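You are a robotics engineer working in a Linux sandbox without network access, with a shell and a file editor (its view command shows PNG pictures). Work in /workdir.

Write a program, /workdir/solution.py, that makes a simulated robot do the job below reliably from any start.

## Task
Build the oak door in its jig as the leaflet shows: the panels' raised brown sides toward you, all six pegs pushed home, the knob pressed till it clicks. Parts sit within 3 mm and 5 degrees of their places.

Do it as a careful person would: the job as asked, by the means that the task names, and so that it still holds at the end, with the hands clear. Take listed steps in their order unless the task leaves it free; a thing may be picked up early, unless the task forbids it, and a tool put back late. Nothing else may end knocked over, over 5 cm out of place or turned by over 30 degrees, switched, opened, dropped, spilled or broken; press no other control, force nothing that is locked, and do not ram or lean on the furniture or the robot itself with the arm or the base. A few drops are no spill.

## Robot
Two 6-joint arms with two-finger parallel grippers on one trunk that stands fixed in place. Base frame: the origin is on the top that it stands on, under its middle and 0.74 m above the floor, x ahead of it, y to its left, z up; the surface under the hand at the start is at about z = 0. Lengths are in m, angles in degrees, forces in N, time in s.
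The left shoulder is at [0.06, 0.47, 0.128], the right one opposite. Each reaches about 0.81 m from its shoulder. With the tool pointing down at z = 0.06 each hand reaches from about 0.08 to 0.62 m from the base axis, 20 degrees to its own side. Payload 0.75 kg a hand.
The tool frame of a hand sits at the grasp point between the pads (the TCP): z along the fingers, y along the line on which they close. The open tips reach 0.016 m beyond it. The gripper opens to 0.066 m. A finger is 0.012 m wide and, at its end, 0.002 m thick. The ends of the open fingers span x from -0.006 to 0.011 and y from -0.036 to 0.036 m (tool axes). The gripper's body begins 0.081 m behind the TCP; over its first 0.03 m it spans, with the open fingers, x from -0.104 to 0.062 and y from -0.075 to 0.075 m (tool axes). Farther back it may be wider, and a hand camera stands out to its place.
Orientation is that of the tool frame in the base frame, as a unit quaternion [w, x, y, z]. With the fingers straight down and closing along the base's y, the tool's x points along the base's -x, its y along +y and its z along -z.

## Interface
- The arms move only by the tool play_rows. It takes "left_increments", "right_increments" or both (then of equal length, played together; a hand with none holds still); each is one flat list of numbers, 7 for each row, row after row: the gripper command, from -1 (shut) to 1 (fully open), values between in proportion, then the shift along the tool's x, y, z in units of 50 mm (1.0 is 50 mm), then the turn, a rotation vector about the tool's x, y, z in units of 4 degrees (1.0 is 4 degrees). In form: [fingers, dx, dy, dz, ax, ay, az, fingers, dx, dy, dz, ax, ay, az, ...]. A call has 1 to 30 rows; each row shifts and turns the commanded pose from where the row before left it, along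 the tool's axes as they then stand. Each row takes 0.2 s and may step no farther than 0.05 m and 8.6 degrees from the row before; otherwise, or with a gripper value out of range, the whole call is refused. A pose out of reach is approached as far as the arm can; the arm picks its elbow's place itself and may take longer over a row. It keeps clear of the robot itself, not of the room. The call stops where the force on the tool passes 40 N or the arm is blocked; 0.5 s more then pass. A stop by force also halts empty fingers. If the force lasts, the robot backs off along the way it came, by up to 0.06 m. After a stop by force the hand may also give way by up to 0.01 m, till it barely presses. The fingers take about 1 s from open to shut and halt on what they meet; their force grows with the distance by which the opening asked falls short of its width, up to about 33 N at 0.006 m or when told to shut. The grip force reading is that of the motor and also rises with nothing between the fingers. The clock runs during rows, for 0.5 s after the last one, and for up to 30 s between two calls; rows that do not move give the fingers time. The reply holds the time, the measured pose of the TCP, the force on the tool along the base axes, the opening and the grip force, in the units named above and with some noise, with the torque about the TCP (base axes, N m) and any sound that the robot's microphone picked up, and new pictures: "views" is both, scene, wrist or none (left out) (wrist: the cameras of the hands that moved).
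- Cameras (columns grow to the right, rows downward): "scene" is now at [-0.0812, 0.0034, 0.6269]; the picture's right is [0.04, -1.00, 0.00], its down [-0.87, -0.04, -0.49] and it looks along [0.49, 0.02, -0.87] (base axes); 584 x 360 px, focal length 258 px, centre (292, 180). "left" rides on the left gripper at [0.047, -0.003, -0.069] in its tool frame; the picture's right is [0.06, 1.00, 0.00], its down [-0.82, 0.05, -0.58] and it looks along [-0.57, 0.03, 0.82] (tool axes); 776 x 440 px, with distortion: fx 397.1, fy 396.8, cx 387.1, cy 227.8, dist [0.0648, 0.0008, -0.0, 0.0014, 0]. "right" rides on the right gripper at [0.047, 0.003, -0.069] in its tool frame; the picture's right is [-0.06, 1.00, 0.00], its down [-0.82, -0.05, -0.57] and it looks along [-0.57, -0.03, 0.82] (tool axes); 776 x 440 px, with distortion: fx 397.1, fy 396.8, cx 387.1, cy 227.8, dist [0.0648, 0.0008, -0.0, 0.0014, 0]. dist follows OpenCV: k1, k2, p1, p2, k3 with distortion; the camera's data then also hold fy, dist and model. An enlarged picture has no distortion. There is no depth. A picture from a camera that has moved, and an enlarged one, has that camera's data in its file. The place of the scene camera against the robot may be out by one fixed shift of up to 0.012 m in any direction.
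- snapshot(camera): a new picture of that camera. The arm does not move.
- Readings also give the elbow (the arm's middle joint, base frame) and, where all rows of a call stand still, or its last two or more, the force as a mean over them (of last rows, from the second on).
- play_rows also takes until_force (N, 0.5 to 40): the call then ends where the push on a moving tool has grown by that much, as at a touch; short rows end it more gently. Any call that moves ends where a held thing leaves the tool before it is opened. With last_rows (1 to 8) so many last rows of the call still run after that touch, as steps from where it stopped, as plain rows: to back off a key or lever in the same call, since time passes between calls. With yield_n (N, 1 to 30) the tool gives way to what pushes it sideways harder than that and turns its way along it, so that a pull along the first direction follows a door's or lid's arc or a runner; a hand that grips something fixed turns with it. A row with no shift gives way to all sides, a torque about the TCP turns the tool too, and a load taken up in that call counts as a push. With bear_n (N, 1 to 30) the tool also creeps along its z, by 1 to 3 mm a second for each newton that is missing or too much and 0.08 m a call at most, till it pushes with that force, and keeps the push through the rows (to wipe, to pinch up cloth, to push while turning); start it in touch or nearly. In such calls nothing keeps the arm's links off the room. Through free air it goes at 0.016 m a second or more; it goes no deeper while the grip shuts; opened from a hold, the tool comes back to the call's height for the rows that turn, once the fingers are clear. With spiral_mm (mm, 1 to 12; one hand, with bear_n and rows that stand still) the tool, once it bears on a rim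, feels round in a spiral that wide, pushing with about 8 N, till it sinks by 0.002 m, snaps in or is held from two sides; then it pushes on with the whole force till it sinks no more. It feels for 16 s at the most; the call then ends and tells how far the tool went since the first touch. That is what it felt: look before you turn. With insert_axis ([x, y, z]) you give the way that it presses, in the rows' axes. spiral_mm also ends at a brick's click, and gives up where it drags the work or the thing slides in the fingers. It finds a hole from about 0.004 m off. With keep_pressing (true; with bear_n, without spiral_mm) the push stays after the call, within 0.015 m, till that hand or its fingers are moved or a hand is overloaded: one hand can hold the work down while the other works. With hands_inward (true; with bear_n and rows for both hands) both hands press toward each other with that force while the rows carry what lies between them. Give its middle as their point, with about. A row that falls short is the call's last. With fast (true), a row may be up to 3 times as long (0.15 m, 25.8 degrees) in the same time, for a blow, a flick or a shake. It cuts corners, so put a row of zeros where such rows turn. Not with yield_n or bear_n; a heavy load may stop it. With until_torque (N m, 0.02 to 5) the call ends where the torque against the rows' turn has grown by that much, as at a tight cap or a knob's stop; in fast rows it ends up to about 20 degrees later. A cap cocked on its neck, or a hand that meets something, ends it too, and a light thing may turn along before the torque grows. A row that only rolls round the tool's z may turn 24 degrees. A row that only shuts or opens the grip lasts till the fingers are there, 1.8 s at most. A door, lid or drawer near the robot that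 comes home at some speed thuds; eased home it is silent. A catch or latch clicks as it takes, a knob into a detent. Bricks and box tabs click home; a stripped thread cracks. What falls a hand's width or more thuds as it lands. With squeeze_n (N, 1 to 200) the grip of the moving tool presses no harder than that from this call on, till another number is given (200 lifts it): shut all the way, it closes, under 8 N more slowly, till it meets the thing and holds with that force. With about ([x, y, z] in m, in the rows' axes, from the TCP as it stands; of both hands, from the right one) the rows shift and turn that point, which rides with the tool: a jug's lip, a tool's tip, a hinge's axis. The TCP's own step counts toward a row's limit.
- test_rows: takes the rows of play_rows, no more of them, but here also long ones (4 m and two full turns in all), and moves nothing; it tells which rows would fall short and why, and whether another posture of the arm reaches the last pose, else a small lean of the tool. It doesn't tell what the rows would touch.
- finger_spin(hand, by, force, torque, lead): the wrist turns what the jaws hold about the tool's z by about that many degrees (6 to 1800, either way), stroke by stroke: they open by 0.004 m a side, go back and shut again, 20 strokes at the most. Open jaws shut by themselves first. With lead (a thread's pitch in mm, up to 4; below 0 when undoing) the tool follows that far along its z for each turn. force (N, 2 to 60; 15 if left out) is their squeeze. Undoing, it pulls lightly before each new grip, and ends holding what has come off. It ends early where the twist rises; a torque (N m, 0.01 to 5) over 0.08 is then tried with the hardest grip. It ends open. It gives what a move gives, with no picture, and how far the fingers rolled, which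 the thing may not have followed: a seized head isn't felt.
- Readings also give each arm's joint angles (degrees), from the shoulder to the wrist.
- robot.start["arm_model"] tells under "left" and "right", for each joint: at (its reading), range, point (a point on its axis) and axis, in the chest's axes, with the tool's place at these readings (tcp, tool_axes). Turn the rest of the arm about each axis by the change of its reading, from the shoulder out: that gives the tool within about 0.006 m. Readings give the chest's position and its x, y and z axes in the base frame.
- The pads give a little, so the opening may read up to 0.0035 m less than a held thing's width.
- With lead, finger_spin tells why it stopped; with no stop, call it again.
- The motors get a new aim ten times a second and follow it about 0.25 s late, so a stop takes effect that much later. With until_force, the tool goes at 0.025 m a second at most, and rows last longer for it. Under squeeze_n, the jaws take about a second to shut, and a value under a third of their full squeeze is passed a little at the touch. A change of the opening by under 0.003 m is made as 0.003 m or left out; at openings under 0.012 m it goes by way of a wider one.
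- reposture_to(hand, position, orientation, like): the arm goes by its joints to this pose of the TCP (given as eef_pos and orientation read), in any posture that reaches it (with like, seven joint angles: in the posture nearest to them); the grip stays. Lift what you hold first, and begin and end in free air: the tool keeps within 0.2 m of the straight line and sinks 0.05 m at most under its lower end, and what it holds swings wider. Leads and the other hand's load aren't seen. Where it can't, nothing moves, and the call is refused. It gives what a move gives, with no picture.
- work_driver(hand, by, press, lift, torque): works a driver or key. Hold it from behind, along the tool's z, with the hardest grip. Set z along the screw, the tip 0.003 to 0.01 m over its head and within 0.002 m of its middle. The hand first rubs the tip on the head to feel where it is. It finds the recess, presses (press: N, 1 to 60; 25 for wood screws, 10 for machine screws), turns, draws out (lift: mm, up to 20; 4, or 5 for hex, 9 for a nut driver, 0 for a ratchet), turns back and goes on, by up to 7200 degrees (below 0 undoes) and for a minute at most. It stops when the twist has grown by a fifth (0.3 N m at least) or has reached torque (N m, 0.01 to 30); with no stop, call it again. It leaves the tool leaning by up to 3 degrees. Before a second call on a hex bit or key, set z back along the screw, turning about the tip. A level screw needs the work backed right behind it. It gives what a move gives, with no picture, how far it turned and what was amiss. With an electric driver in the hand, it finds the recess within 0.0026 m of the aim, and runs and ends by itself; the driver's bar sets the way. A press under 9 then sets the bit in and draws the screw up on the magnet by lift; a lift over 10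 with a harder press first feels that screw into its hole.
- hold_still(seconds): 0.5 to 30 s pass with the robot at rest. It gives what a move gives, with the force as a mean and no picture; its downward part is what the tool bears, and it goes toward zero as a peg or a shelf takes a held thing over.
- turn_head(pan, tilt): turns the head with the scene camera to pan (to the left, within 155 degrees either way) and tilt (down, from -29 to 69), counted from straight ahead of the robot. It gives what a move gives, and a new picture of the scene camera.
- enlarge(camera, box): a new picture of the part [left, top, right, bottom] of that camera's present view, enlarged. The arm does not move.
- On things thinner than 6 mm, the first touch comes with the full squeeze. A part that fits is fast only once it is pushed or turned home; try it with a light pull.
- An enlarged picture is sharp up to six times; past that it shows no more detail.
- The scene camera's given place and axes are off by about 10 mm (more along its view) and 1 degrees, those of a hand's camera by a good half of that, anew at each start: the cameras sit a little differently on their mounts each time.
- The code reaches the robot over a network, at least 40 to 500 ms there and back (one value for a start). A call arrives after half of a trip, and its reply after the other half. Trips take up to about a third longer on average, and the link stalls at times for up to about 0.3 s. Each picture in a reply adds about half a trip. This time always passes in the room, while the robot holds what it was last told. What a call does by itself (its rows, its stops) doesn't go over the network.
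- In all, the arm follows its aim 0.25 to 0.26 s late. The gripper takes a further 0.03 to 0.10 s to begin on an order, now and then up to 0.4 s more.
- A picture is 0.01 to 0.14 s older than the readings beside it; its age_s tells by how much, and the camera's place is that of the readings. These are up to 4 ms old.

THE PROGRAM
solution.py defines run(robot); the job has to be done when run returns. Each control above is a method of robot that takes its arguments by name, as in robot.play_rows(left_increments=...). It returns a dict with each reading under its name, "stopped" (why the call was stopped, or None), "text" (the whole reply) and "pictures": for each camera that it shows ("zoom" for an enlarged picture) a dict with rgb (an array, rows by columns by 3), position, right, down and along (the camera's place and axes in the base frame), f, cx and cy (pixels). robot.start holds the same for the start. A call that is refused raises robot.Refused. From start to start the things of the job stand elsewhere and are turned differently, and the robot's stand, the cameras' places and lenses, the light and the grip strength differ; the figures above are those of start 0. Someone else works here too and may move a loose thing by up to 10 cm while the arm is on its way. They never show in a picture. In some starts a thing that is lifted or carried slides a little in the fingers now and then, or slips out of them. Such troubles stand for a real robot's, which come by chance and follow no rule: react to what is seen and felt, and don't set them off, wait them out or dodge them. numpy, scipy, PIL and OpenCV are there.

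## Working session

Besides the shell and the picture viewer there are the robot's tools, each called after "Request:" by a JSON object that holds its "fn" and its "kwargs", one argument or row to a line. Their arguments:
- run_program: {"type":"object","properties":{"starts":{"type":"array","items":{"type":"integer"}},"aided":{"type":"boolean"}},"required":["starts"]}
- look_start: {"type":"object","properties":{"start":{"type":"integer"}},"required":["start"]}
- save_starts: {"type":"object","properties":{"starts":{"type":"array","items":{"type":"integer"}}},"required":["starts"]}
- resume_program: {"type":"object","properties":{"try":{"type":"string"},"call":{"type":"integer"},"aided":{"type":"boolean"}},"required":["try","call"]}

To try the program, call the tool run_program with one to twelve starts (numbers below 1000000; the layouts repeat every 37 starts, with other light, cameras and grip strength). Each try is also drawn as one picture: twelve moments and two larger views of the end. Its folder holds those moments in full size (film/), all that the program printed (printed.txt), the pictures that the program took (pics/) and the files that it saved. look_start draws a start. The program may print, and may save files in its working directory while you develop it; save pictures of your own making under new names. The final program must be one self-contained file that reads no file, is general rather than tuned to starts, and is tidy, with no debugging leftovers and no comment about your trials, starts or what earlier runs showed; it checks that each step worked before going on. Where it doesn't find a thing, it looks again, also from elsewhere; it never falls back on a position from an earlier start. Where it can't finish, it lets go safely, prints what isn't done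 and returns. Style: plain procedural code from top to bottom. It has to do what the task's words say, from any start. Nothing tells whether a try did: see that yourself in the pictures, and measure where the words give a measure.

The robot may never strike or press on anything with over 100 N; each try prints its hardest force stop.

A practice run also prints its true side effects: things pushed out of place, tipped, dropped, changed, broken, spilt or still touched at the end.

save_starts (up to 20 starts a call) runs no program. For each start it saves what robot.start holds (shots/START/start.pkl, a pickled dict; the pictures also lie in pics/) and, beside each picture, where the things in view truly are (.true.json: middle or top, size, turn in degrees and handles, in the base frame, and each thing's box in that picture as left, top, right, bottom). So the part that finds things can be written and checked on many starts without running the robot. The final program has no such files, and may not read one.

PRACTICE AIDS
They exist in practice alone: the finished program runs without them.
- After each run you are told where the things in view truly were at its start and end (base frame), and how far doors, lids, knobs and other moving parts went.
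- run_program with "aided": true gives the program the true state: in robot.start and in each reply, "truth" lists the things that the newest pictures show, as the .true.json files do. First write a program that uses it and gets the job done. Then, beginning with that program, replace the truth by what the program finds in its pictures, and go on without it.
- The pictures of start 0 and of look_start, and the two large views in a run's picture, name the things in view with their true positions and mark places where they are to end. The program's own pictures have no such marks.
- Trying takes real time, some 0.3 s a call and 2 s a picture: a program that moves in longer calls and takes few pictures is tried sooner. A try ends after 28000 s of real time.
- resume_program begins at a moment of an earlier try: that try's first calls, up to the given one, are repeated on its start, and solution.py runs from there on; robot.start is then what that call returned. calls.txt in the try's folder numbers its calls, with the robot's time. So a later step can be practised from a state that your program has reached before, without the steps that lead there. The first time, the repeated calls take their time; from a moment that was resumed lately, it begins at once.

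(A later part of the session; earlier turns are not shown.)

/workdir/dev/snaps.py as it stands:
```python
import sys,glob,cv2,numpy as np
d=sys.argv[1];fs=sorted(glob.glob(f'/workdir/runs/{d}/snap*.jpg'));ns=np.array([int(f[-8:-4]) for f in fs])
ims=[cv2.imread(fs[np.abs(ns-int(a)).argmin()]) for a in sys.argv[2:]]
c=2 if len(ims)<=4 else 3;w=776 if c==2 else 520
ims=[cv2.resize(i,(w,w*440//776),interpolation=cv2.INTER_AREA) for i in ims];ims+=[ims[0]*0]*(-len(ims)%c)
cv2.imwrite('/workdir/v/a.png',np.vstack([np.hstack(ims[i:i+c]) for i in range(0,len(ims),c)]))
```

```bash
cd /workdir && sed -n 572,612p runs/027_start22/log.txt | cut -c1-130 | sed 's/ sd \[.*//'; ./py dev/snaps.py 027_start22 956 958 961 976
```

```text
947/1986 PLAN peg 6 left table False -7.4 grip 1 [-16 0 0] tool z [-0.07 0.21 -0.97]
949/2006   fit peg 6 0.93 0.83 56 [0.1 0.1 -0.1 -0 0.3 -0]
952/2010   fit peg 6 0.95 0.93 60 [-0.1 -0.1 -0.1 0 -0.2 0.1]
954/2012   fit peg 6 0.71 0.69 62 [0.1 0.2 -0 -0 -0 0.3]
954/2012   at grip [0.7 0.3 0.2 0.1 -0.4 0.6]
956/2015   shut 13.7
958/2018   fit peg 6 0.8 0.53 92 [-0.9 -0.7 1 -0.1 2.1 0.3]
961/2028   fit peg 6 0.13 0.09 90 [1.6 -0.2 0.7 0 0.8 -0.1]
961/2028   fit peg 6 0.21 0.13 102 [-2.8 -0.6 13.7 0.1 -12.1 -0]
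961/2028   fit peg 6 0.25 0.17 102 [-0.3 -0.3 0.6 -0.2 -0.1 0.5]
961/2028 SETBACK the peg 6 can't be made out in the hand
963/2030   fit peg 1 1.0 1.0 40 [-1.2 0.3 -0.2 0 -0.2 -0.6]
963/2030  seated peg 1 True [-1.2 0.3 -0.5 0 -1.7 -0.6]
964/2030   fit peg 2 1.0 1.0 45 [-1 0.3 -0.3 0 0.1 -0.4]
964/2030  seated peg 2 True [-1 0.3 -0.6 0 -1.4 -0.4]
965/2030   fit peg 3 1.0 1.0 43 [-1.1 0.2 -0.2 -0 0.2 0]
965/2030  seated peg 3 True [-1.1 0.2 -0.5 -0 -1.3 0]
966/2030   fit peg 4 1.0 1.0 24 [-0.6 0.1 -0.1 -0 0 0.1]
966/2030  seated peg 4 True [-0.6 0.1 -0.4 -0 -1.5 0.1]
967/2030   fit peg 5 0.9 0.88 40 [-0.1 0.1 -0 0 0.1 -0.4]
967/2030  seated peg 5 True [-0.1 0.1 -0.3 0 -1.4 -0.4]
973/2030 PLAN peg 6 left table False 1.44 grip 1 [-16 0 0] tool z [-0.17 -0.09 -0.98]
976/2062   fit peg 6 0.18 0.08 82 [2 0.4 1.1 -0.1 0.8 0.4]
976/2062   fit peg 6 0.21 0.13 81 [0.7 -0.1 5 0.1 0.5 -0.1]
976/2062   fit peg 6 0.25 0.16 79 [0.4 -0.2 -0.2 0 0.6 -0]
976/2062 SETBACK the peg 6 can't be made out in the hand
978/2063   fit peg 1 1.0 1.0 40 [-1.2 0.3 -0.2 0 -0.2 -0.6]
978/2063  seated peg 1 True [-1.2 0.3 -0.5 0 -1.7 -0.6]
979/2063   fit peg 2 1.0 1.0 45 [-1 0.3 -0.3 0 0.1 -0.4]
979/2063  seated peg 2 True [-1 0.3 -0.6 0 -1.4 -0.4]
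980/2063   fit peg 3 1.0 1.0 44 [-1.1 0.2 -0.2 -0 0.2 0]
980/2063  seated peg 3 True [-1.1 0.2 -0.5 -0 -1.3 0]
981/2063   fit peg 4 1.0 1.0 24 [-0.7 0.1 -0.1 -0 0 0.1]
981/2063  seated peg 4 True [-0.7 0.1 -0.4 -0 -1.5 0.1]
982/2063   fit peg 5 0.9 0.88 40 [-0.1 0.1 -0 0 0.1 -0.4]
982/2063  seated peg 5 True [-0.1 0.1 -0.3 0 -1.4 -0.4]
988/2063 PLAN peg 6 left table False 1.42 grip 1 [-16 0 0] tool z [-0.09 0.17 -0.98]
990/2090   fit peg 6 0.13 0.08 83 [2 0.4 1 -0.1 0.1 0.4]
990/2090   fit peg 6 0.31 0.08 65 [1.2 0.5 5.2 -0.1 13.5 0.5]
990/2090   fit peg 6 0.3 0.18 66 [-0 0.1 0.1 0 0.2 0.1]
990/2090 SETBACK the peg 6 can't be made out in the hand
```

View /workdir/v/a.png

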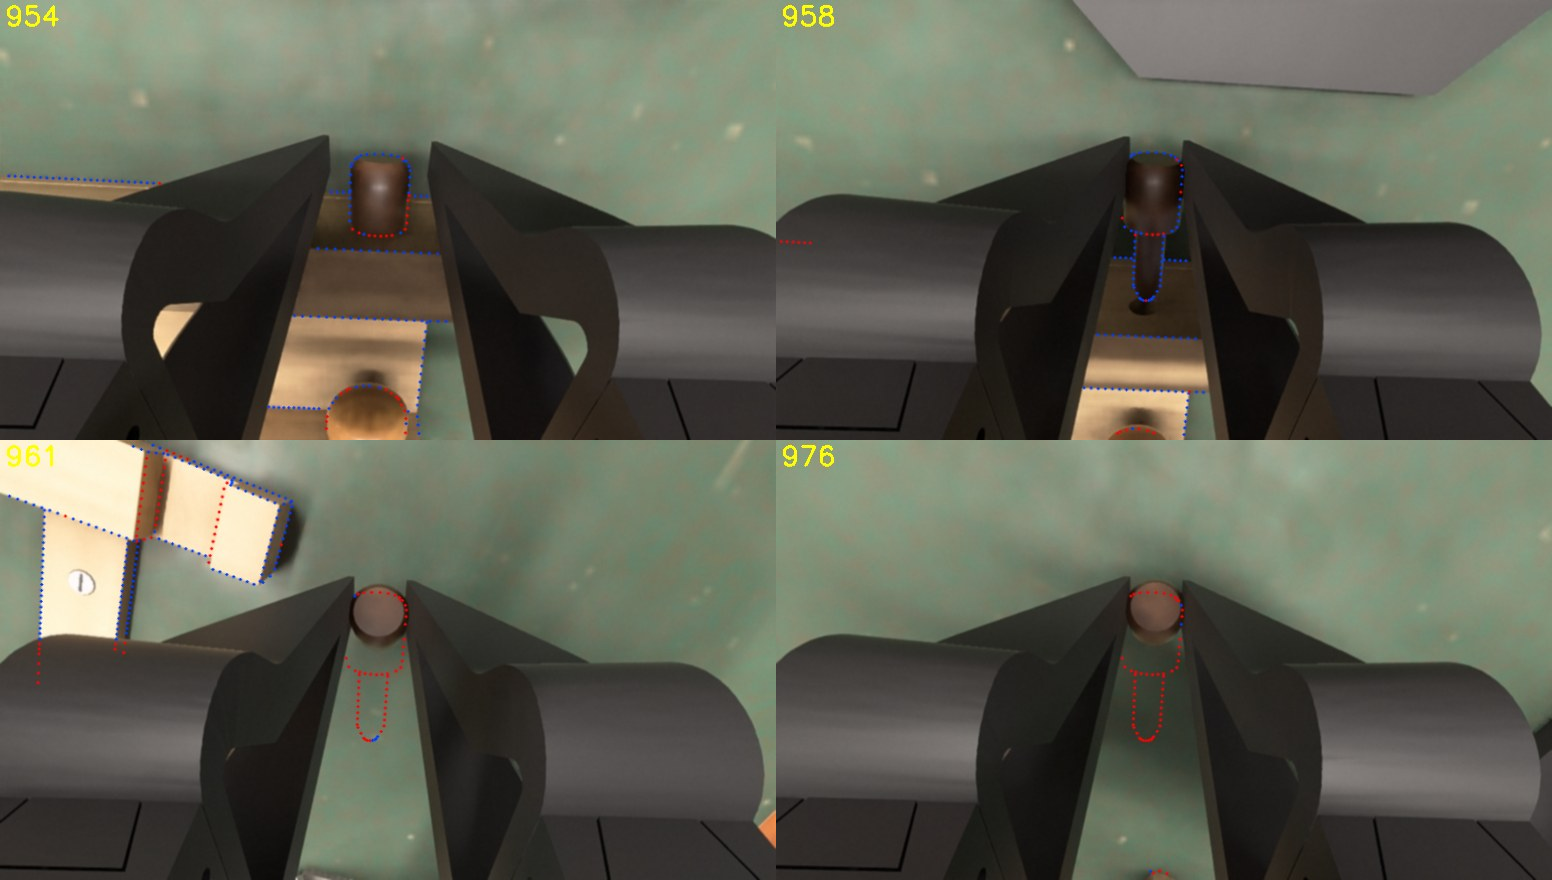

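```bash
cd /workdir && grep -n "PLAN peg\|SETB\|held back\|in hole\|lined up.*xx" runs/027_start13/log.txt | sed -n '/peg 5/,$p' | cut -c1-125 | awk 'NR<=14 || NR>=52'
```

```text
475:714/1416 PLAN peg 5 left table False -4.54 grip 1 [-16 0 0] tool z [-0.1 -0.2 -0.97]
484:736/1482 PLAN peg 5 left hole False 2.21 grip 1 [-10 0 0] tool z [0.66 0 -0.75]
488:748/1509 SETBACK the fingers don't find the peg 5 where it was
503:766/1546 PLAN peg 5 left hole False 2.12 grip 1 [-10 0 0] tool z [0.54 0.22 -0.81]
523:797/1599  in hole [-26.8 4.9 1.3 0.5 -0.5 0.8] lean [-0.6 0.6 0.1 0 0.3 -0]
534:808/1618  in hole [-26.5 6 0.1 0.4 0.8 1.1] lean [-0.1 0.6 0.1 0 0.2 -0.1]
545:821/1632  in hole [-26.3 7.5 2.3 0.6 2.2 2.1] lean [0.1 0.6 0.1 0 0.2 -0.2]
556:832/1651  in hole [-26.1 6.7 2.3 0.3 1.2 1.1] lean [0.1 0.5 0.1 0 0.3 -0.2]
567:845/1666  in hole [-26.8 7.4 0.3 0.5 2.8 2.5] lean [0.1 0.6 0.1 0 0.3 -0.2]
579:857/1686  in hole [-26.7 5.1 -0.5 0.2 0.7 1.8] lean [0 0.6 0.1 0 0.2 -0.2]
591:871/1702  in hole [-25.8 5.9 1.5 0.7 1.3 1.7] lean [0.1 0.4 0.1 0 0.3 -0.2]
602:882/1720  in hole [-26.1 6 0.1 -0 1.8 1.7] lean [-0.2 0.6 0.1 0 0.2 -0.1]
613:895/1736  in hole [-26.3 8.8 0.7 0.4 0.9 1.9] lean [0.2 0.5 0.1 0 0.2 -0.2]
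624:906/1754  in hole [-26 6.6 1.2 0 1.5 0.9] lean [0.3 0.6 0.1 0 0.2 -0.2]
1053:1375/2422  in hole [-25.9 6.4 -1.2 -0.2 1.3 2.2] lean [0 0.6 0 -0 0.1 -0.2]
1064:1388/2437  in hole [-26.9 7.1 -0 -0.3 1.9 3.2] lean [0 0.6 0 -0 0.2 -0.2]
1076:1400/2457  in hole [-26.8 5.8 0.7 -0.5 2 2.4] lean [0.2 0.7 -0 -0 0.2 -0.3]
1087:1413/2472  in hole [-27 9.3 -6 0.2 1.6 2.6] lean [-0.1 0.3 0 -0 0.1 -0.2]
1099:1425/2492  in hole [-27.1 7.8 -5.6 0.5 1.8 2.5] lean [0.1 0.6 -0 -0 0.1 -0.2]
1100:1426/2495 SETBACK the peg 5 won't go into its hole
1115:1444/2526 PLAN peg 5 left hole False 2.6 grip 1 [-10 0 0] tool z [0.49 -0.01 -0.87]
1139:1468/2564  in hole [-0.2 0.7 0.9 0.1 0.1 0.4] lean [9.4 1.6 1 0.1 3.1 -0.1]
1143:1474/2580 held back [10 -28 105 0 95 0] [-2.48 0.16 -1.37 0.23 -0.78 -0.99]
1144:1475/2581 SETBACK the left arm was held back
1176:1518/2673 PLAN peg 6 left table False -4.45 grip 1 [-16 0 0] tool z [0.16 -0.16 -0.97]
1180:1524/2692 SETBACK the left arm was stopped: stopped in row 5 (left hand): the force on the tool passed its limit at 45 N
1197:1544/2729 PLAN peg 6 left table False -4.8 grip 1 [-16 0 0] tool z [-0.1 -0.2 -0.97]
1206:1564/2786 PLAN peg 6 left hole False 2.16 grip 1 [-10 0 0] tool z [0.66 0 -0.75]
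1232:1598/2843  in hole [0.1 -0.3 -1.3 0.1 0.1 -0.4] lean [0 0.5 0.1 0 0.1 -0.2]
1264:1637/2921  in hole [-1 -0.2 -0.5 0.2 0.6 -0.3] lean [9.8 -0.2 0.8 -0.1 3 -0.1]
```

```bash
cd /workdir && sed -n '484,488p;503,523p;1139,1146p;1176,1180p' runs/027_start13/log.txt | cut -c1-150 | sed 's/ sd \[.*//'; ./py dev/snaps.py 027_start13 747 786 797 1521
```

```text
736/1482 PLAN peg 5 left hole False 2.21 grip 1 [-10 0 0] tool z [0.66 0 -0.75]
739/1495   fit peg 5 0.99 0.94 74 [-0.2 -0.3 -0.1 0.1 -0 -0.1]
743/1500   fit peg 5 0.99 0.96 108 [0.1 0.1 0 0 -0 -0]
747/1506   fit peg 5 0.96 0.83 113 [-0.1 0.1 0.1 0.1 -0 0]
748/1509 SETBACK the fingers don't find the peg 5 where it was
766/1546 PLAN peg 5 left hole False 2.12 grip 1 [-10 0 0] tool z [0.54 0.22 -0.81]
769/1560   fit peg 5 0.99 0.94 72 [0.2 -0.4 0 -0.1 0.1 -0]
773/1566   fit peg 5 0.98 0.93 113 [-0.2 0.1 0 -0 0 0]
777/1572   fit peg 5 0.98 0.95 124 [0 0.3 0 -0 0 0]
777/1572   at grip [1.2 0.8 -3.6 0.3 0.5 0.2]
779/1574   shut 13.4
781/1577   fit peg 5 0.95 0.79 98 [-0.6 -0.2 -0.9 0.6 -0.7 -0.9]
783/1582   fit peg 5 0.92 0.6 103 [-0.3 0.1 0.2 0.1 1.6 -0.1]
783/1582   wrist [0.1 0.1 -0 -0 0 0]
785/1585   fit peg 5 0.93 0.76 103 [-0 0.1 0.1 0 0.4 0]
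785/1585   wrist [0.1 -0.1 -0.2 0.1 0 -0]
788/1590  lined up [-4.5 1.5 -0.5 0 0.5 0.7]
789/1592  feed 0 [33.6 -1.9 -0.1 -0.1 -0.8 -0.8] F [-0.3 1.5 -0.7]
790/1594  feed 0 [33.8 -0.4 -0.1 -0 -0.4 -0.3] F [-0.2 0.1 -1.4]
791/1595  feed 3 [33.8 -2.3 -0.5 -0.3 -0.3 -0.7] F [0.5 2 -2.1]
792/1596  feed 6 [33 -2.8 -0.8 -0.3 -0.3 -0.8] F [-0.1 1.5 -0.9]
793/1597  feed 9 [30.2 -3.5 -2 -0.5 -0.1 -0.7] F [-0.8 1.1 -1]
794/1598  feed 9 [29.4 -3.9 -2.1 -0.6 -0.1 -0.8] F [-2.7 1.9 -1.2]
797/1599   fit plain stile 0.98 0.92 138 [-0.4 0.6 0 0 -0.6 -0]
797/1599   fit peg 5 0.91 0.62 90 [-0.1 0.1 0.4 -0.1 1.1 0.1]
797/1599  in hole [-26.8 4.9 1.3 0.5 -0.5 0.8] lean [-0.6 0.6 0.1 0 0.3 -0]
1468/2564  in hole [-0.2 0.7 0.9 0.1 0.1 0.4] lean [9.4 1.6 1 0.1 3.1 -0.1]
1473/2572   fit peg 5 0.88 0.73 89 [-1.1 0.6 -0.1 0 0.1 -1]
1473/2572   fit peg 5 0.89 0.77 89 [2.9 0.7 0.3 0 0.6 -0.9]
1473/2572  seated peg 5 True [-1.1 0.7 -0.2 0 -2.5 -0.9]
1474/2580 held back [10 -28 105 0 95 0] [-2.48 0.16 -1.37 0.23 -0.78 -0.99]
1475/2581 SETBACK the left arm was held back
1477/2582   fit peg 1 0.98 0.96 41 [-1.7 0.3 -0.3 0 -0.2 -0.5]
1477/2582  seated peg 1 True [-1.7 0.3 -0.6 0 -1.7 -0.5]
1518/2673 PLAN peg 6 left table False -4.45 grip 1 [-16 0 0] tool z [0.16 -0.16 -0.97]
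1520/2687   fit peg 6 0.96 0.91 53 [0.1 -0.3 -0.3 -0 0.2 -0.2]
1522/2689   fit peg 6 0.98 0.97 59 [-0 -0 -0.1 0 -0.2 0]
1523/2692    STOP stopped in row 5 (left hand): the force on the tool passed its limit at 45 N (the readings are from after the stop); the commanded p
1524/2692 SETBACK the left arm was stopped: stopped in row 5 (left hand): the force on the tool passed its limit at 45 N (the readings are from after 
```

View /workdir/v/a.png

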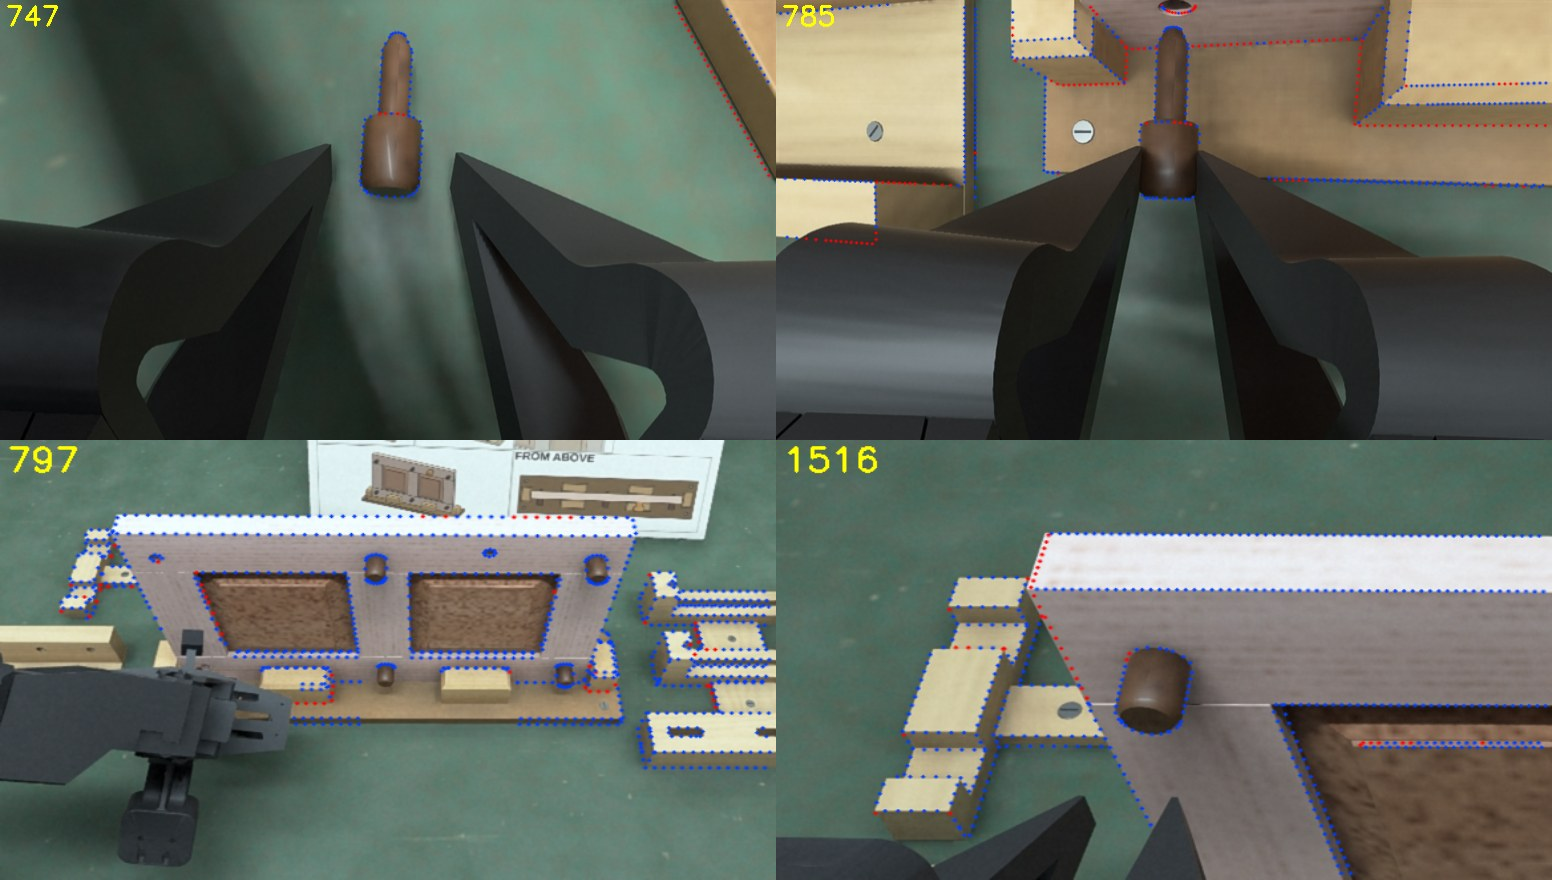

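```bash
cd /workdir; ls; wc -l src/*.py
```

```text
build.py
dev
lib.py
old
pics
py
runs
shots
solution.py
src
start0
tab.py
v
    74 src/a_geom.py
   108 src/b_kin.py
    74 src/c_shapes.py
   103 src/d_kit.py
   244 src/e_fit.py
    86 src/f_body.py
   131 src/g_plan.py
   278 src/h_move.py
   204 src/i_see.py
   125 src/j_survey.py
   312 src/k_seek.py
   306 src/l_grip.py
   245 src/m_take.py
   221 src/n_seat.py
   161 src/o_door.py
    89 src/z_main.py
  2761 total
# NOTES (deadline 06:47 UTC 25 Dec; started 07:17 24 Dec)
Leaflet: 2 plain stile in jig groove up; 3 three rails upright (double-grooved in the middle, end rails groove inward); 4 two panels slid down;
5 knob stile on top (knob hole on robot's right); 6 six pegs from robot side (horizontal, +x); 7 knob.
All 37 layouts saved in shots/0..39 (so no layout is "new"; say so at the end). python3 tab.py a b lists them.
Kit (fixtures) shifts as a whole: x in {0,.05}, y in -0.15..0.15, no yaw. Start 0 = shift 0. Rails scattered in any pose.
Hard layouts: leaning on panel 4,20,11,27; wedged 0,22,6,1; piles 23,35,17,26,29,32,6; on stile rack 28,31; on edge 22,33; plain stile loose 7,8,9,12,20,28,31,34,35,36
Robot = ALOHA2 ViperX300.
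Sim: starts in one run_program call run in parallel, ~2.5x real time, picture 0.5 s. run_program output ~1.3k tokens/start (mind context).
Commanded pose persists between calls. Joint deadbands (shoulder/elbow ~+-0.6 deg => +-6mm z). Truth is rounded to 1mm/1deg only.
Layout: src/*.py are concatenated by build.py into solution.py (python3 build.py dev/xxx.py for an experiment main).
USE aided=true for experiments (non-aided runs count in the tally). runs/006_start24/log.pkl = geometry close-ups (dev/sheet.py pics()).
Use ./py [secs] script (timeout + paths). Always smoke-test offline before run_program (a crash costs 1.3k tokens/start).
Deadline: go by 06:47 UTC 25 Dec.
```

```bash
cd /workdir; cat src/l_grip.py
```

```text
# ---------------------------------------------------------------- choosing grips
# A grip is a pose of the tool in a part's axes. A seat is where a part is to go, and the straight way into it.

TIP, EYE = np.array([3.4, 0, 16.5]) * MM, np.array([47, 0, -69]) * MM
ROLLS = [pose(rotation=rot(EX * angle * DEG)) for angle in range(0, 360, 15)]


def grips_at(middle, closing, angles, beyond, width, opening, worth=0.0):
    """Grips that close along that axis on the middle (mm), with the tips beyond it; angle 0 points down the part's z."""
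    zero = -EZ if closing != 2 else EY
    grips = []
    for angle in angles:
        along = rot(np.eye(3)[closing] * angle * DEG) @ zero
        for sign in (1, -1):
            G = frame((0, 0, 0), sign * np.eye(3)[closing], along)
            G[:3, 3] = np.array(middle) * MM + beyond * MM * along - G[:3, :3] @ TIP
            grips.append(Record(pose=G, closing=closing, middle=np.array(middle) * MM, width=width * MM, opening=opening * MM,
                                worth=worth))
    return grips


def grips_of(kind):
    round_about, grips = range(0, 360, 15), []
    if kind == "rail":
        for z in (-45, -30, -15, 0, 15, 30, 45):
            worth = -(z / 36) ** 2
            for angles, beyond in (((75, 90, 105, 255, 270, 285), 6), ((45, 60, 120, 135, 225, 240, 300, 315), 4.6)):
                grips += grips_at((0, 0, z), 1, angles, beyond, 45, 66, worth)
            grips += grips_at((0, 0, z), 1, (15, 30, 150, 165, 195, 210, 330, 345), 8, 45, 66, worth - 0.3)
            grips += grips_at((0, 0, z), 1, (45, 60, 75, 90, 105, 120, 135, 225, 240, 255, 270, 285, 300, 315), 1.5, 45, 55, worth - 1)
            grips += grips_at((0, 0, z), 0, round_about, 8, 19, 40, worth)
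            for side in (-1, 1):
                grips += grips_at((0, 11 * side, z), 0, np.arange(-45, 46, 15) - 90 * side, 3, 19, 29, worth - 0.7)
        for z in (-77, 77):
            grips += grips_at((0, 0, z), 1, [side * angle for side in (-1, 1) for angle in range(45, 136, 15)], 3.5, 27, 40, -2.8)
            grips += grips_at((0, 0, z), 0, round_about, 6, 7, 20, -2.8)
    if kind == "stile":
        for y in (-60, -45, -30, -15, 0, 15, 30, 45, 60):
            grips += grips_at((0, y, 5), 0, range(-50, 51, 10), 7, 19, 40, -(y / 35) ** 2)
            grips += grips_at((0, y, 11), 0, range(-45, 46, 15), 3, 19, 29, -0.7 - (y / 35) ** 2)
            grips += grips_at((0, y, -5), 0, range(135, 226, 15), 7, 19, 40, -(y / 35) ** 2)
            grips += grips_at((0, y, 0), 2, (45, 60, 90, 120, 135, 225, 240, 270, 300, 315), 5, 45, 66, -1 - (y / 35) ** 2)
    if kind == "panel":
        for y in (-27, -14, 0, 14, 27):
            grips += grips_at((-1.9, y, 35), 0, range(-80, 81, 8), 6, 14.2, 36, -abs(y) / 60)
    if kind == "peg":
        grips += grips_at((-10, 0, 0), 1, range(7, -91, -8), 3.5, 15, 30)
        grips += grips_at((-6.5, 0, 0), 1, (15, 23, 31), 3.5, 15, 26, -0.3)
        grips += grips_at((-16, 0, 0), 1, (-4, 0, 4, 8, 13), 3.5, 15, 26, -1.0)
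    if kind == "knob":
        grips += grips_at((-17.8, 0, 0), 1, range(15, -91, -8), 4.5, 26.2, 42)
    return grips


GRIPS = {kind: grips_of(kind) for kind in ("rail", "stile", "panel", "peg", "knob")}
POKES = grips_at((0, 0, 0), 1, range(-34, -83, -12), 0, 0, 0)


def likenesses(part):
    """The turns of a part, in its own axes, that its grips don't cover and that leave it looking the same."""
    return ROLLS if is_round(part) else [np.eye(4)]


def seat_of(name, poses, axis, stages, worth=0.0, mates=(), play=0.0):
    """stages: how far (mm) before home the part is clear of all, first meets its mates, and is safely caught by them.

    play: how far the mates give way along the axis before they bear."""
    clear, depth, caught = np.array(stages) * MM
    return Record(name=name, poses=poses, axis=axis, clear=clear, depth=depth, caught=caught, worth=worth, mates=list(mates), play=play)


def ease(arm, q):
    """0 where the arm moves freely at this posture, and less toward its joints' ends, its full stretch and a straight wrist."""
    return -(max(0, 1 - joint_room(q) / (20 * DEG)) ** 2 + max(0, (STRETCHED - q[2]) / (25 * DEG) + 0.8) ** 2
             + max(0, 1 - (q[4] - JOINT_LOW[4]) / (25 * DEG)) ** 2)


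def stations(arm, poses):
    """The joint sets at these tool poses, if straight ways lead from each to the next."""
    sets = []
    for T in poses:
        q = posture(arm.build, T, 3 * DEG)
        if q is None or (sets and np.abs(q - sets[-1]).max() > 70 * DEG):
            return None
        sets.append(q)
    return sets


def backed(T, by):
    return T @ pose((0, 0, -by))


def stand_off(part):
    return 0.06 if part.kind == "panel" else 0.045


def way_out(cell, part):
    """The shift that takes the part clear of what it lies on or in."""
    T = place(part)
    boxes = boxes_of([t for t in scene_of(cell) if t is not part])
    if is_round(part):
        shank = np.arange(0, part.shape.high[0], MM)
        buried = shank[box_gaps(boxes, apply(T, np.outer(shank, EX)), 0.02) < -1.5 * MM]
        if len(buried):
            return -T[:3, 0] * (part.shape.high[0] - buried[0] + 0.0065)
    points, best = apply(T, part.skin), None
    for side in [np.zeros(3)] + [rot_z(a * DEG) @ EX * lean for lean in (0.35, 0.9) for a in range(0, 360, 45)]:
        heights = np.r_[2, 5, 9, 14, 20, 27, 35, 45, 56, np.arange(70, 70 if side.any() else 190, 15)] * MM
        gaps = np.array([box_gaps(boxes, points + unit(EZ + side) * h, 0.02) for h in heights])
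        clear = np.flatnonzero((gaps.min(1) > 0.008) & (heights > 0.025))
        k = clear[0] if len(clear) else 8
        sunk = (np.minimum(box_gaps(boxes, points, 0.02), 0) - gaps[:k + 1]).max()
        merit = -max(sunk, 0.3 * MM) / MM - 0.3 * norm(side) + min(gaps[k].min(), 0.008) / 0.008 - heights[k] / 0.2
        if best is None or merit > best[0]:
            best = merit, unit(EZ + side) * heights[k]
    return best[1]


def hand_spaces(cell, arm, part, at, spare):
    """For each opening that the part's grips use: the space with the part at that pose."""
    other = other_arm(cell, arm)
    things = [t for t in scene_of(cell) + (other.parts if travel(other.q, PARK[other.hand]) < 0.05 else []) if t is not part]
    things.append(thing(part.name, part.shape, at))
    things += [t for t in cell.ghosts if norm(place(t)[:3, 3] - at[:3, 3]) > 0.01]
    return {g.opening: space_of(arm, things, min(g.opening, g.width + spare))
            for g in {g.opening: g for g in part.grips}.values()}


def approach_merit(arm, space, T, back, shift, graze=0.0):
    """How good it is to come straight to the tool pose from behind, and to move from it by the shift; or None.

    graze: by how much the hand's margins may be cut into, at a heavy cost."""
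    sets = stations(arm, [backed(T, back), T, shifted(T, shift)])
    if sets is None:
        return None
    room = clearance(space, sets[1], 0.07)
    if room < 1.2 * MM - graze:
        return None
    around = min(clearance(space, q, 0.07) for q in (sets[0], sets[2], (sets[0] + sets[1]) / 2, (sets[1] + sets[2]) / 2))
    cut = max(1.2 * MM - room, 1.5 * MM - around)
    if cut > graze:
        return None
    return (min(room, 0.005) / 0.008 - (max(0.0, 0.006 - around) / 0.004) ** 2 + min(ease(arm, q) for q in sets)
            - (cut > 0) * (1.5 + cut / MM))


def takings(cell, arm, part, at, shift, grips):
    """For each of the grips (by index) that can take the part from the pose: its merit and the part's pose to use."""
    spaces, found = hand_spaces(cell, arm, part, at, 1.0), {}
    for k in grips:
        g = part.grips[k]
        for S in likenesses(part):
            T = at @ S @ g.pose
            merit = approach_merit(arm, spaces[g.opening], T, stand_off(part), shift, 2.5 * MM) if T[2, 2] < 0.3 else None
            if merit is not None:
                merit += g.worth - 0.8 * abs(T[2, 1])
                if k not in found or merit > found[k].merit:
                    found[k] = Record(merit=merit, likeness=S)
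    return found


def puttings(cell, arm, part, seats, grips):
    """For each of the grips (by index) that can put the part into a seat: its merit, that seat and the part's pose."""
    found = {}
    for seat in seats:
        for P in seat.poses:
            spaces = hand_spaces(cell, arm, part, P, 0.01)
            for k in grips:
                g = part.grips[k]
                for S in likenesses(part):
                    T = P @ S @ g.pose
                    shift = -seat.axis * seat.clear
                    merit = approach_merit(arm, spaces[g.opening], T, stand_off(part) * 0.7, shift) if T[2, 2] < 0.3 else None
                    if merit is not None:
                        merit += seat.worth + g.worth + seat_worth(part, seat, P @ S, T)
                        if k not in found or merit > found[k].merit:
                            found[k] = Record(merit=merit, seat=seat, pose=P @ S)
    return found


def seat_worth(part, seat, P, T):
    """A rail is best held low and with the camera above the fingers, and a peg so that its head doesn't hide its tip."""
    if part.kind == "rail" and seat.name != "table":
        return -(apply(T, TIP)[2] - P[2, 3]) / 0.04 + T[2, 0]
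    if seat.name == "hole":
        sight = unit(P[:3, 3] - apply(T, EYE))
        return -(max(0.0, 40 - math.acos(sight @ seat.axis) / DEG) / 18) ** 2
    return 0.0


def best_poke(cell, part):
    """The arm, and its tool's pose, with which the edge of the shut fingertips best bears on a round part that is home."""
    back, axis, found = apply(part.home, part.shape.low * EX), part.seat.axis, []
    for arm in [arm for arm in cell.arms.values() if arm.load is None]:
        space = space_for(cell, arm, [part], 0.0)
        for S, g in itertools.product(ROLLS[::2], POKES):
            T = S @ g.pose
            T = shifted(T, back - apply(T, TIP + 4 * MM * np.sign(T[:3, 0] @ axis) * EX))
            merit = approach_merit(arm, space, T, 0.01, -0.025 * axis) if T[2, 2] < 0.1 else None
            if merit is not None:
                found.append(Record(merit=merit + T[:3, 2] @ axis, arm=arm, pose=T, point=back))
    return max(found, key=lambda poke: poke.merit, default=None)


def direct_plans(cell, part, seats):
    """For each arm: the grips that take the part from where it is, and those that put it into a seat."""
    part.grips, holder = list(GRIPS[part.kind]), holder_of(cell, part)
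    if holder:
        part.grips.append(Record(**{**vars(holder.hold), "pose": inv(part.local), "worth": 0.0}))
        takes = {holder.hand: {len(part.grips) - 1: Record(merit=1.0, likeness=np.eye(4))}, OTHER[holder.hand]: {}}
    else:
        shift = way_out(cell, part)
        takes = {hand: takings(cell, arm, part, place(part), shift, range(len(part.grips))) for hand, arm in cell.arms.items()}
    return takes, {hand: puttings(cell, arm, part, seats, range(len(part.grips))) for hand, arm in cell.arms.items()}


def holder_of(cell, part):
    return next((arm for arm in cell.arms.values() if arm.load is part), None)


def best_pair(takes, puts):
    """The best of the grips that are in both: its merit and index."""
    return max([(take.merit + puts[k].merit, k) for k, take in takes.items() if k in puts], default=(-np.inf, None))


def best_few(found, count):
    """The best half of that many grips, and as many others spread over the rest."""
    order = sorted(found, key=lambda k: -found[k].merit)
    rest = order[count // 2:]
    return order[:count // 2] + rest[::max(1, 2 * len(rest) // count)]


def table_seats(cell, part, count):
    """Random free places on the table where the part can rest."""
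    faces = {"rail": [rot_y(90 * DEG), rot_y(-90 * DEG), rot(EX * 90 * DEG), rot(EX * -90 * DEG)],
             "stile": [np.eye(3)]}.get(part.kind, [np.eye(3)])
    boxes = boxes_of([t for t in scene_of(cell) + cell.ghosts if t is not part])
    seats = []
    for _ in range(count * 30):
        face = cell.random.integers(len(faces))
        R = rot_z(cell.random.uniform(0, 2 * math.pi)) @ faces[face]
        P = pose((cell.random.uniform(0.1, 0.55), cell.random.normal() * 0.17, -(part.skin @ R[2]).min()), R)
        if box_gaps(boxes, apply(P, part.skin) * (1, 1, 0) + 0.02 * EZ, 0.03).min() > 0.018:
            seats.append(seat_of("table", [P], -EZ, (27, 0, 0), -0.5 * (face > 1)))
            if len(seats) == count:
                break
    return seats


def table_plan(cell, part, takes, puts):
    """The best way to lay the part down where a hand can take it on to its seat; failing that, just to lay it down."""
    best = None
    for seat in table_seats(cell, part, 120):
        P = seat.poses[0]
        onward = max(best_pair(takings(cell, arm, part, P, 0.03 * EZ, best_few(puts[hand], 12)), puts[hand])[0]
                     for hand, arm in cell.arms.items())
        onward = max(onward, -9 - 5 * norm(P[:2, 3] - (0.25, 0)))
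        for hand, arm in cell.arms.items():
            if best is None or onward + 1.4 > best.merit:
                lays = puttings(cell, arm, part, [seat], best_few(takes[hand], 16))
                merit, k = best_pair(takes[hand], lays)
                if k is not None and (best is None or merit + onward > best.merit):
                    best = Record(merit=merit + onward, arm=arm, grip=part.grips[k], take=takes[hand][k], put=lays[k], meeting=None)
    return best


def hands_apart(first, second):
    """The least gap between the hands of two grips, open or shut, as either backs off."""
    palm = boxes_of([thing("palm", PALM, pose(EZ))])
    own, balls = [np.vstack([hand_balls(g.width), hand_balls(g.opening)]) for g in (first, second)]
    gaps = []
    for A, B in ((first.pose, second.pose), (backed(first.pose, 0.03), second.pose), (first.pose, backed(second.pose, 0.03))):
        points = apply(inv(A) @ B, balls[:, :3])
        gaps += [(norm_rows(points[:, None] - own[:, :3]) - own[:, 3] - balls[:, 3:]).min(),
                 (box_gaps(palm, points + EZ, 0.1) - balls[:, 3]).min()]
    return min(gaps)


def passing_plan(cell, part, takes, puts):
    """The best way to pass the part in the air from a hand that can take it to one that can seat it."""
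    grips, best = part.grips, None
    pairs = sorted(((takes[hand][a].merit + puts[OTHER[hand]][b].merit, hand, a, b) for hand in HANDS
                    for a in best_few(takes[hand], 80) for b in best_few(puts[OTHER[hand]], 24)), reverse=True)
    pairs = itertools.islice((p for p in pairs if hands_apart(grips[p[2]], grips[p[3]]) > 0.006), 25)
    things = [t for t in scene_of(cell) if t is not part]
    for merit, hand, a, b in pairs:
        giver, taker = cell.arms[hand], cell.arms[OTHER[hand]]
        for _ in range(60):
            P = pose(cell.random.uniform((0.2, -0.15, 0.25), (0.45, 0.15, 0.38)),
                     rot(cell.random.normal(size=3) * cell.random.choice([0.25, 1.0])))
            sets = [stations(arm, [P @ g.pose, backed(P @ g.pose, stand_off(part))]) for arm, g in ((giver, grips[a]), (taker, grips[b]))]
            if None in sets:
                continue
            total = merit + min(ease(giver, q) for pair in sets for q in pair) - 0.3 * norm(rotvec(P))
            if best is not None and total < best.merit:
                continue
            held = apply(inv(grips[a].pose), part.skin)
            limbs = [limb_balls(chain(arm.build, pair[0])[1]) for arm, pair in zip((giver, taker), sets)]
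            if (all(clearance(space_of(arm, things, OPEN, held if arm is giver else None), q) > 0.03
                    for arm, pair in zip((giver, taker), sets) for q in pair)
                    and norm_rows(limbs[0][:, None, :3] - limbs[1][:, :3]).min() > 0.14):
                best = Record(merit=total, arm=giver, grip=grips[a], take=takes[hand][a], meeting=P, second=grips[b],
                              put=puts[taker.hand][b])
    return best
```

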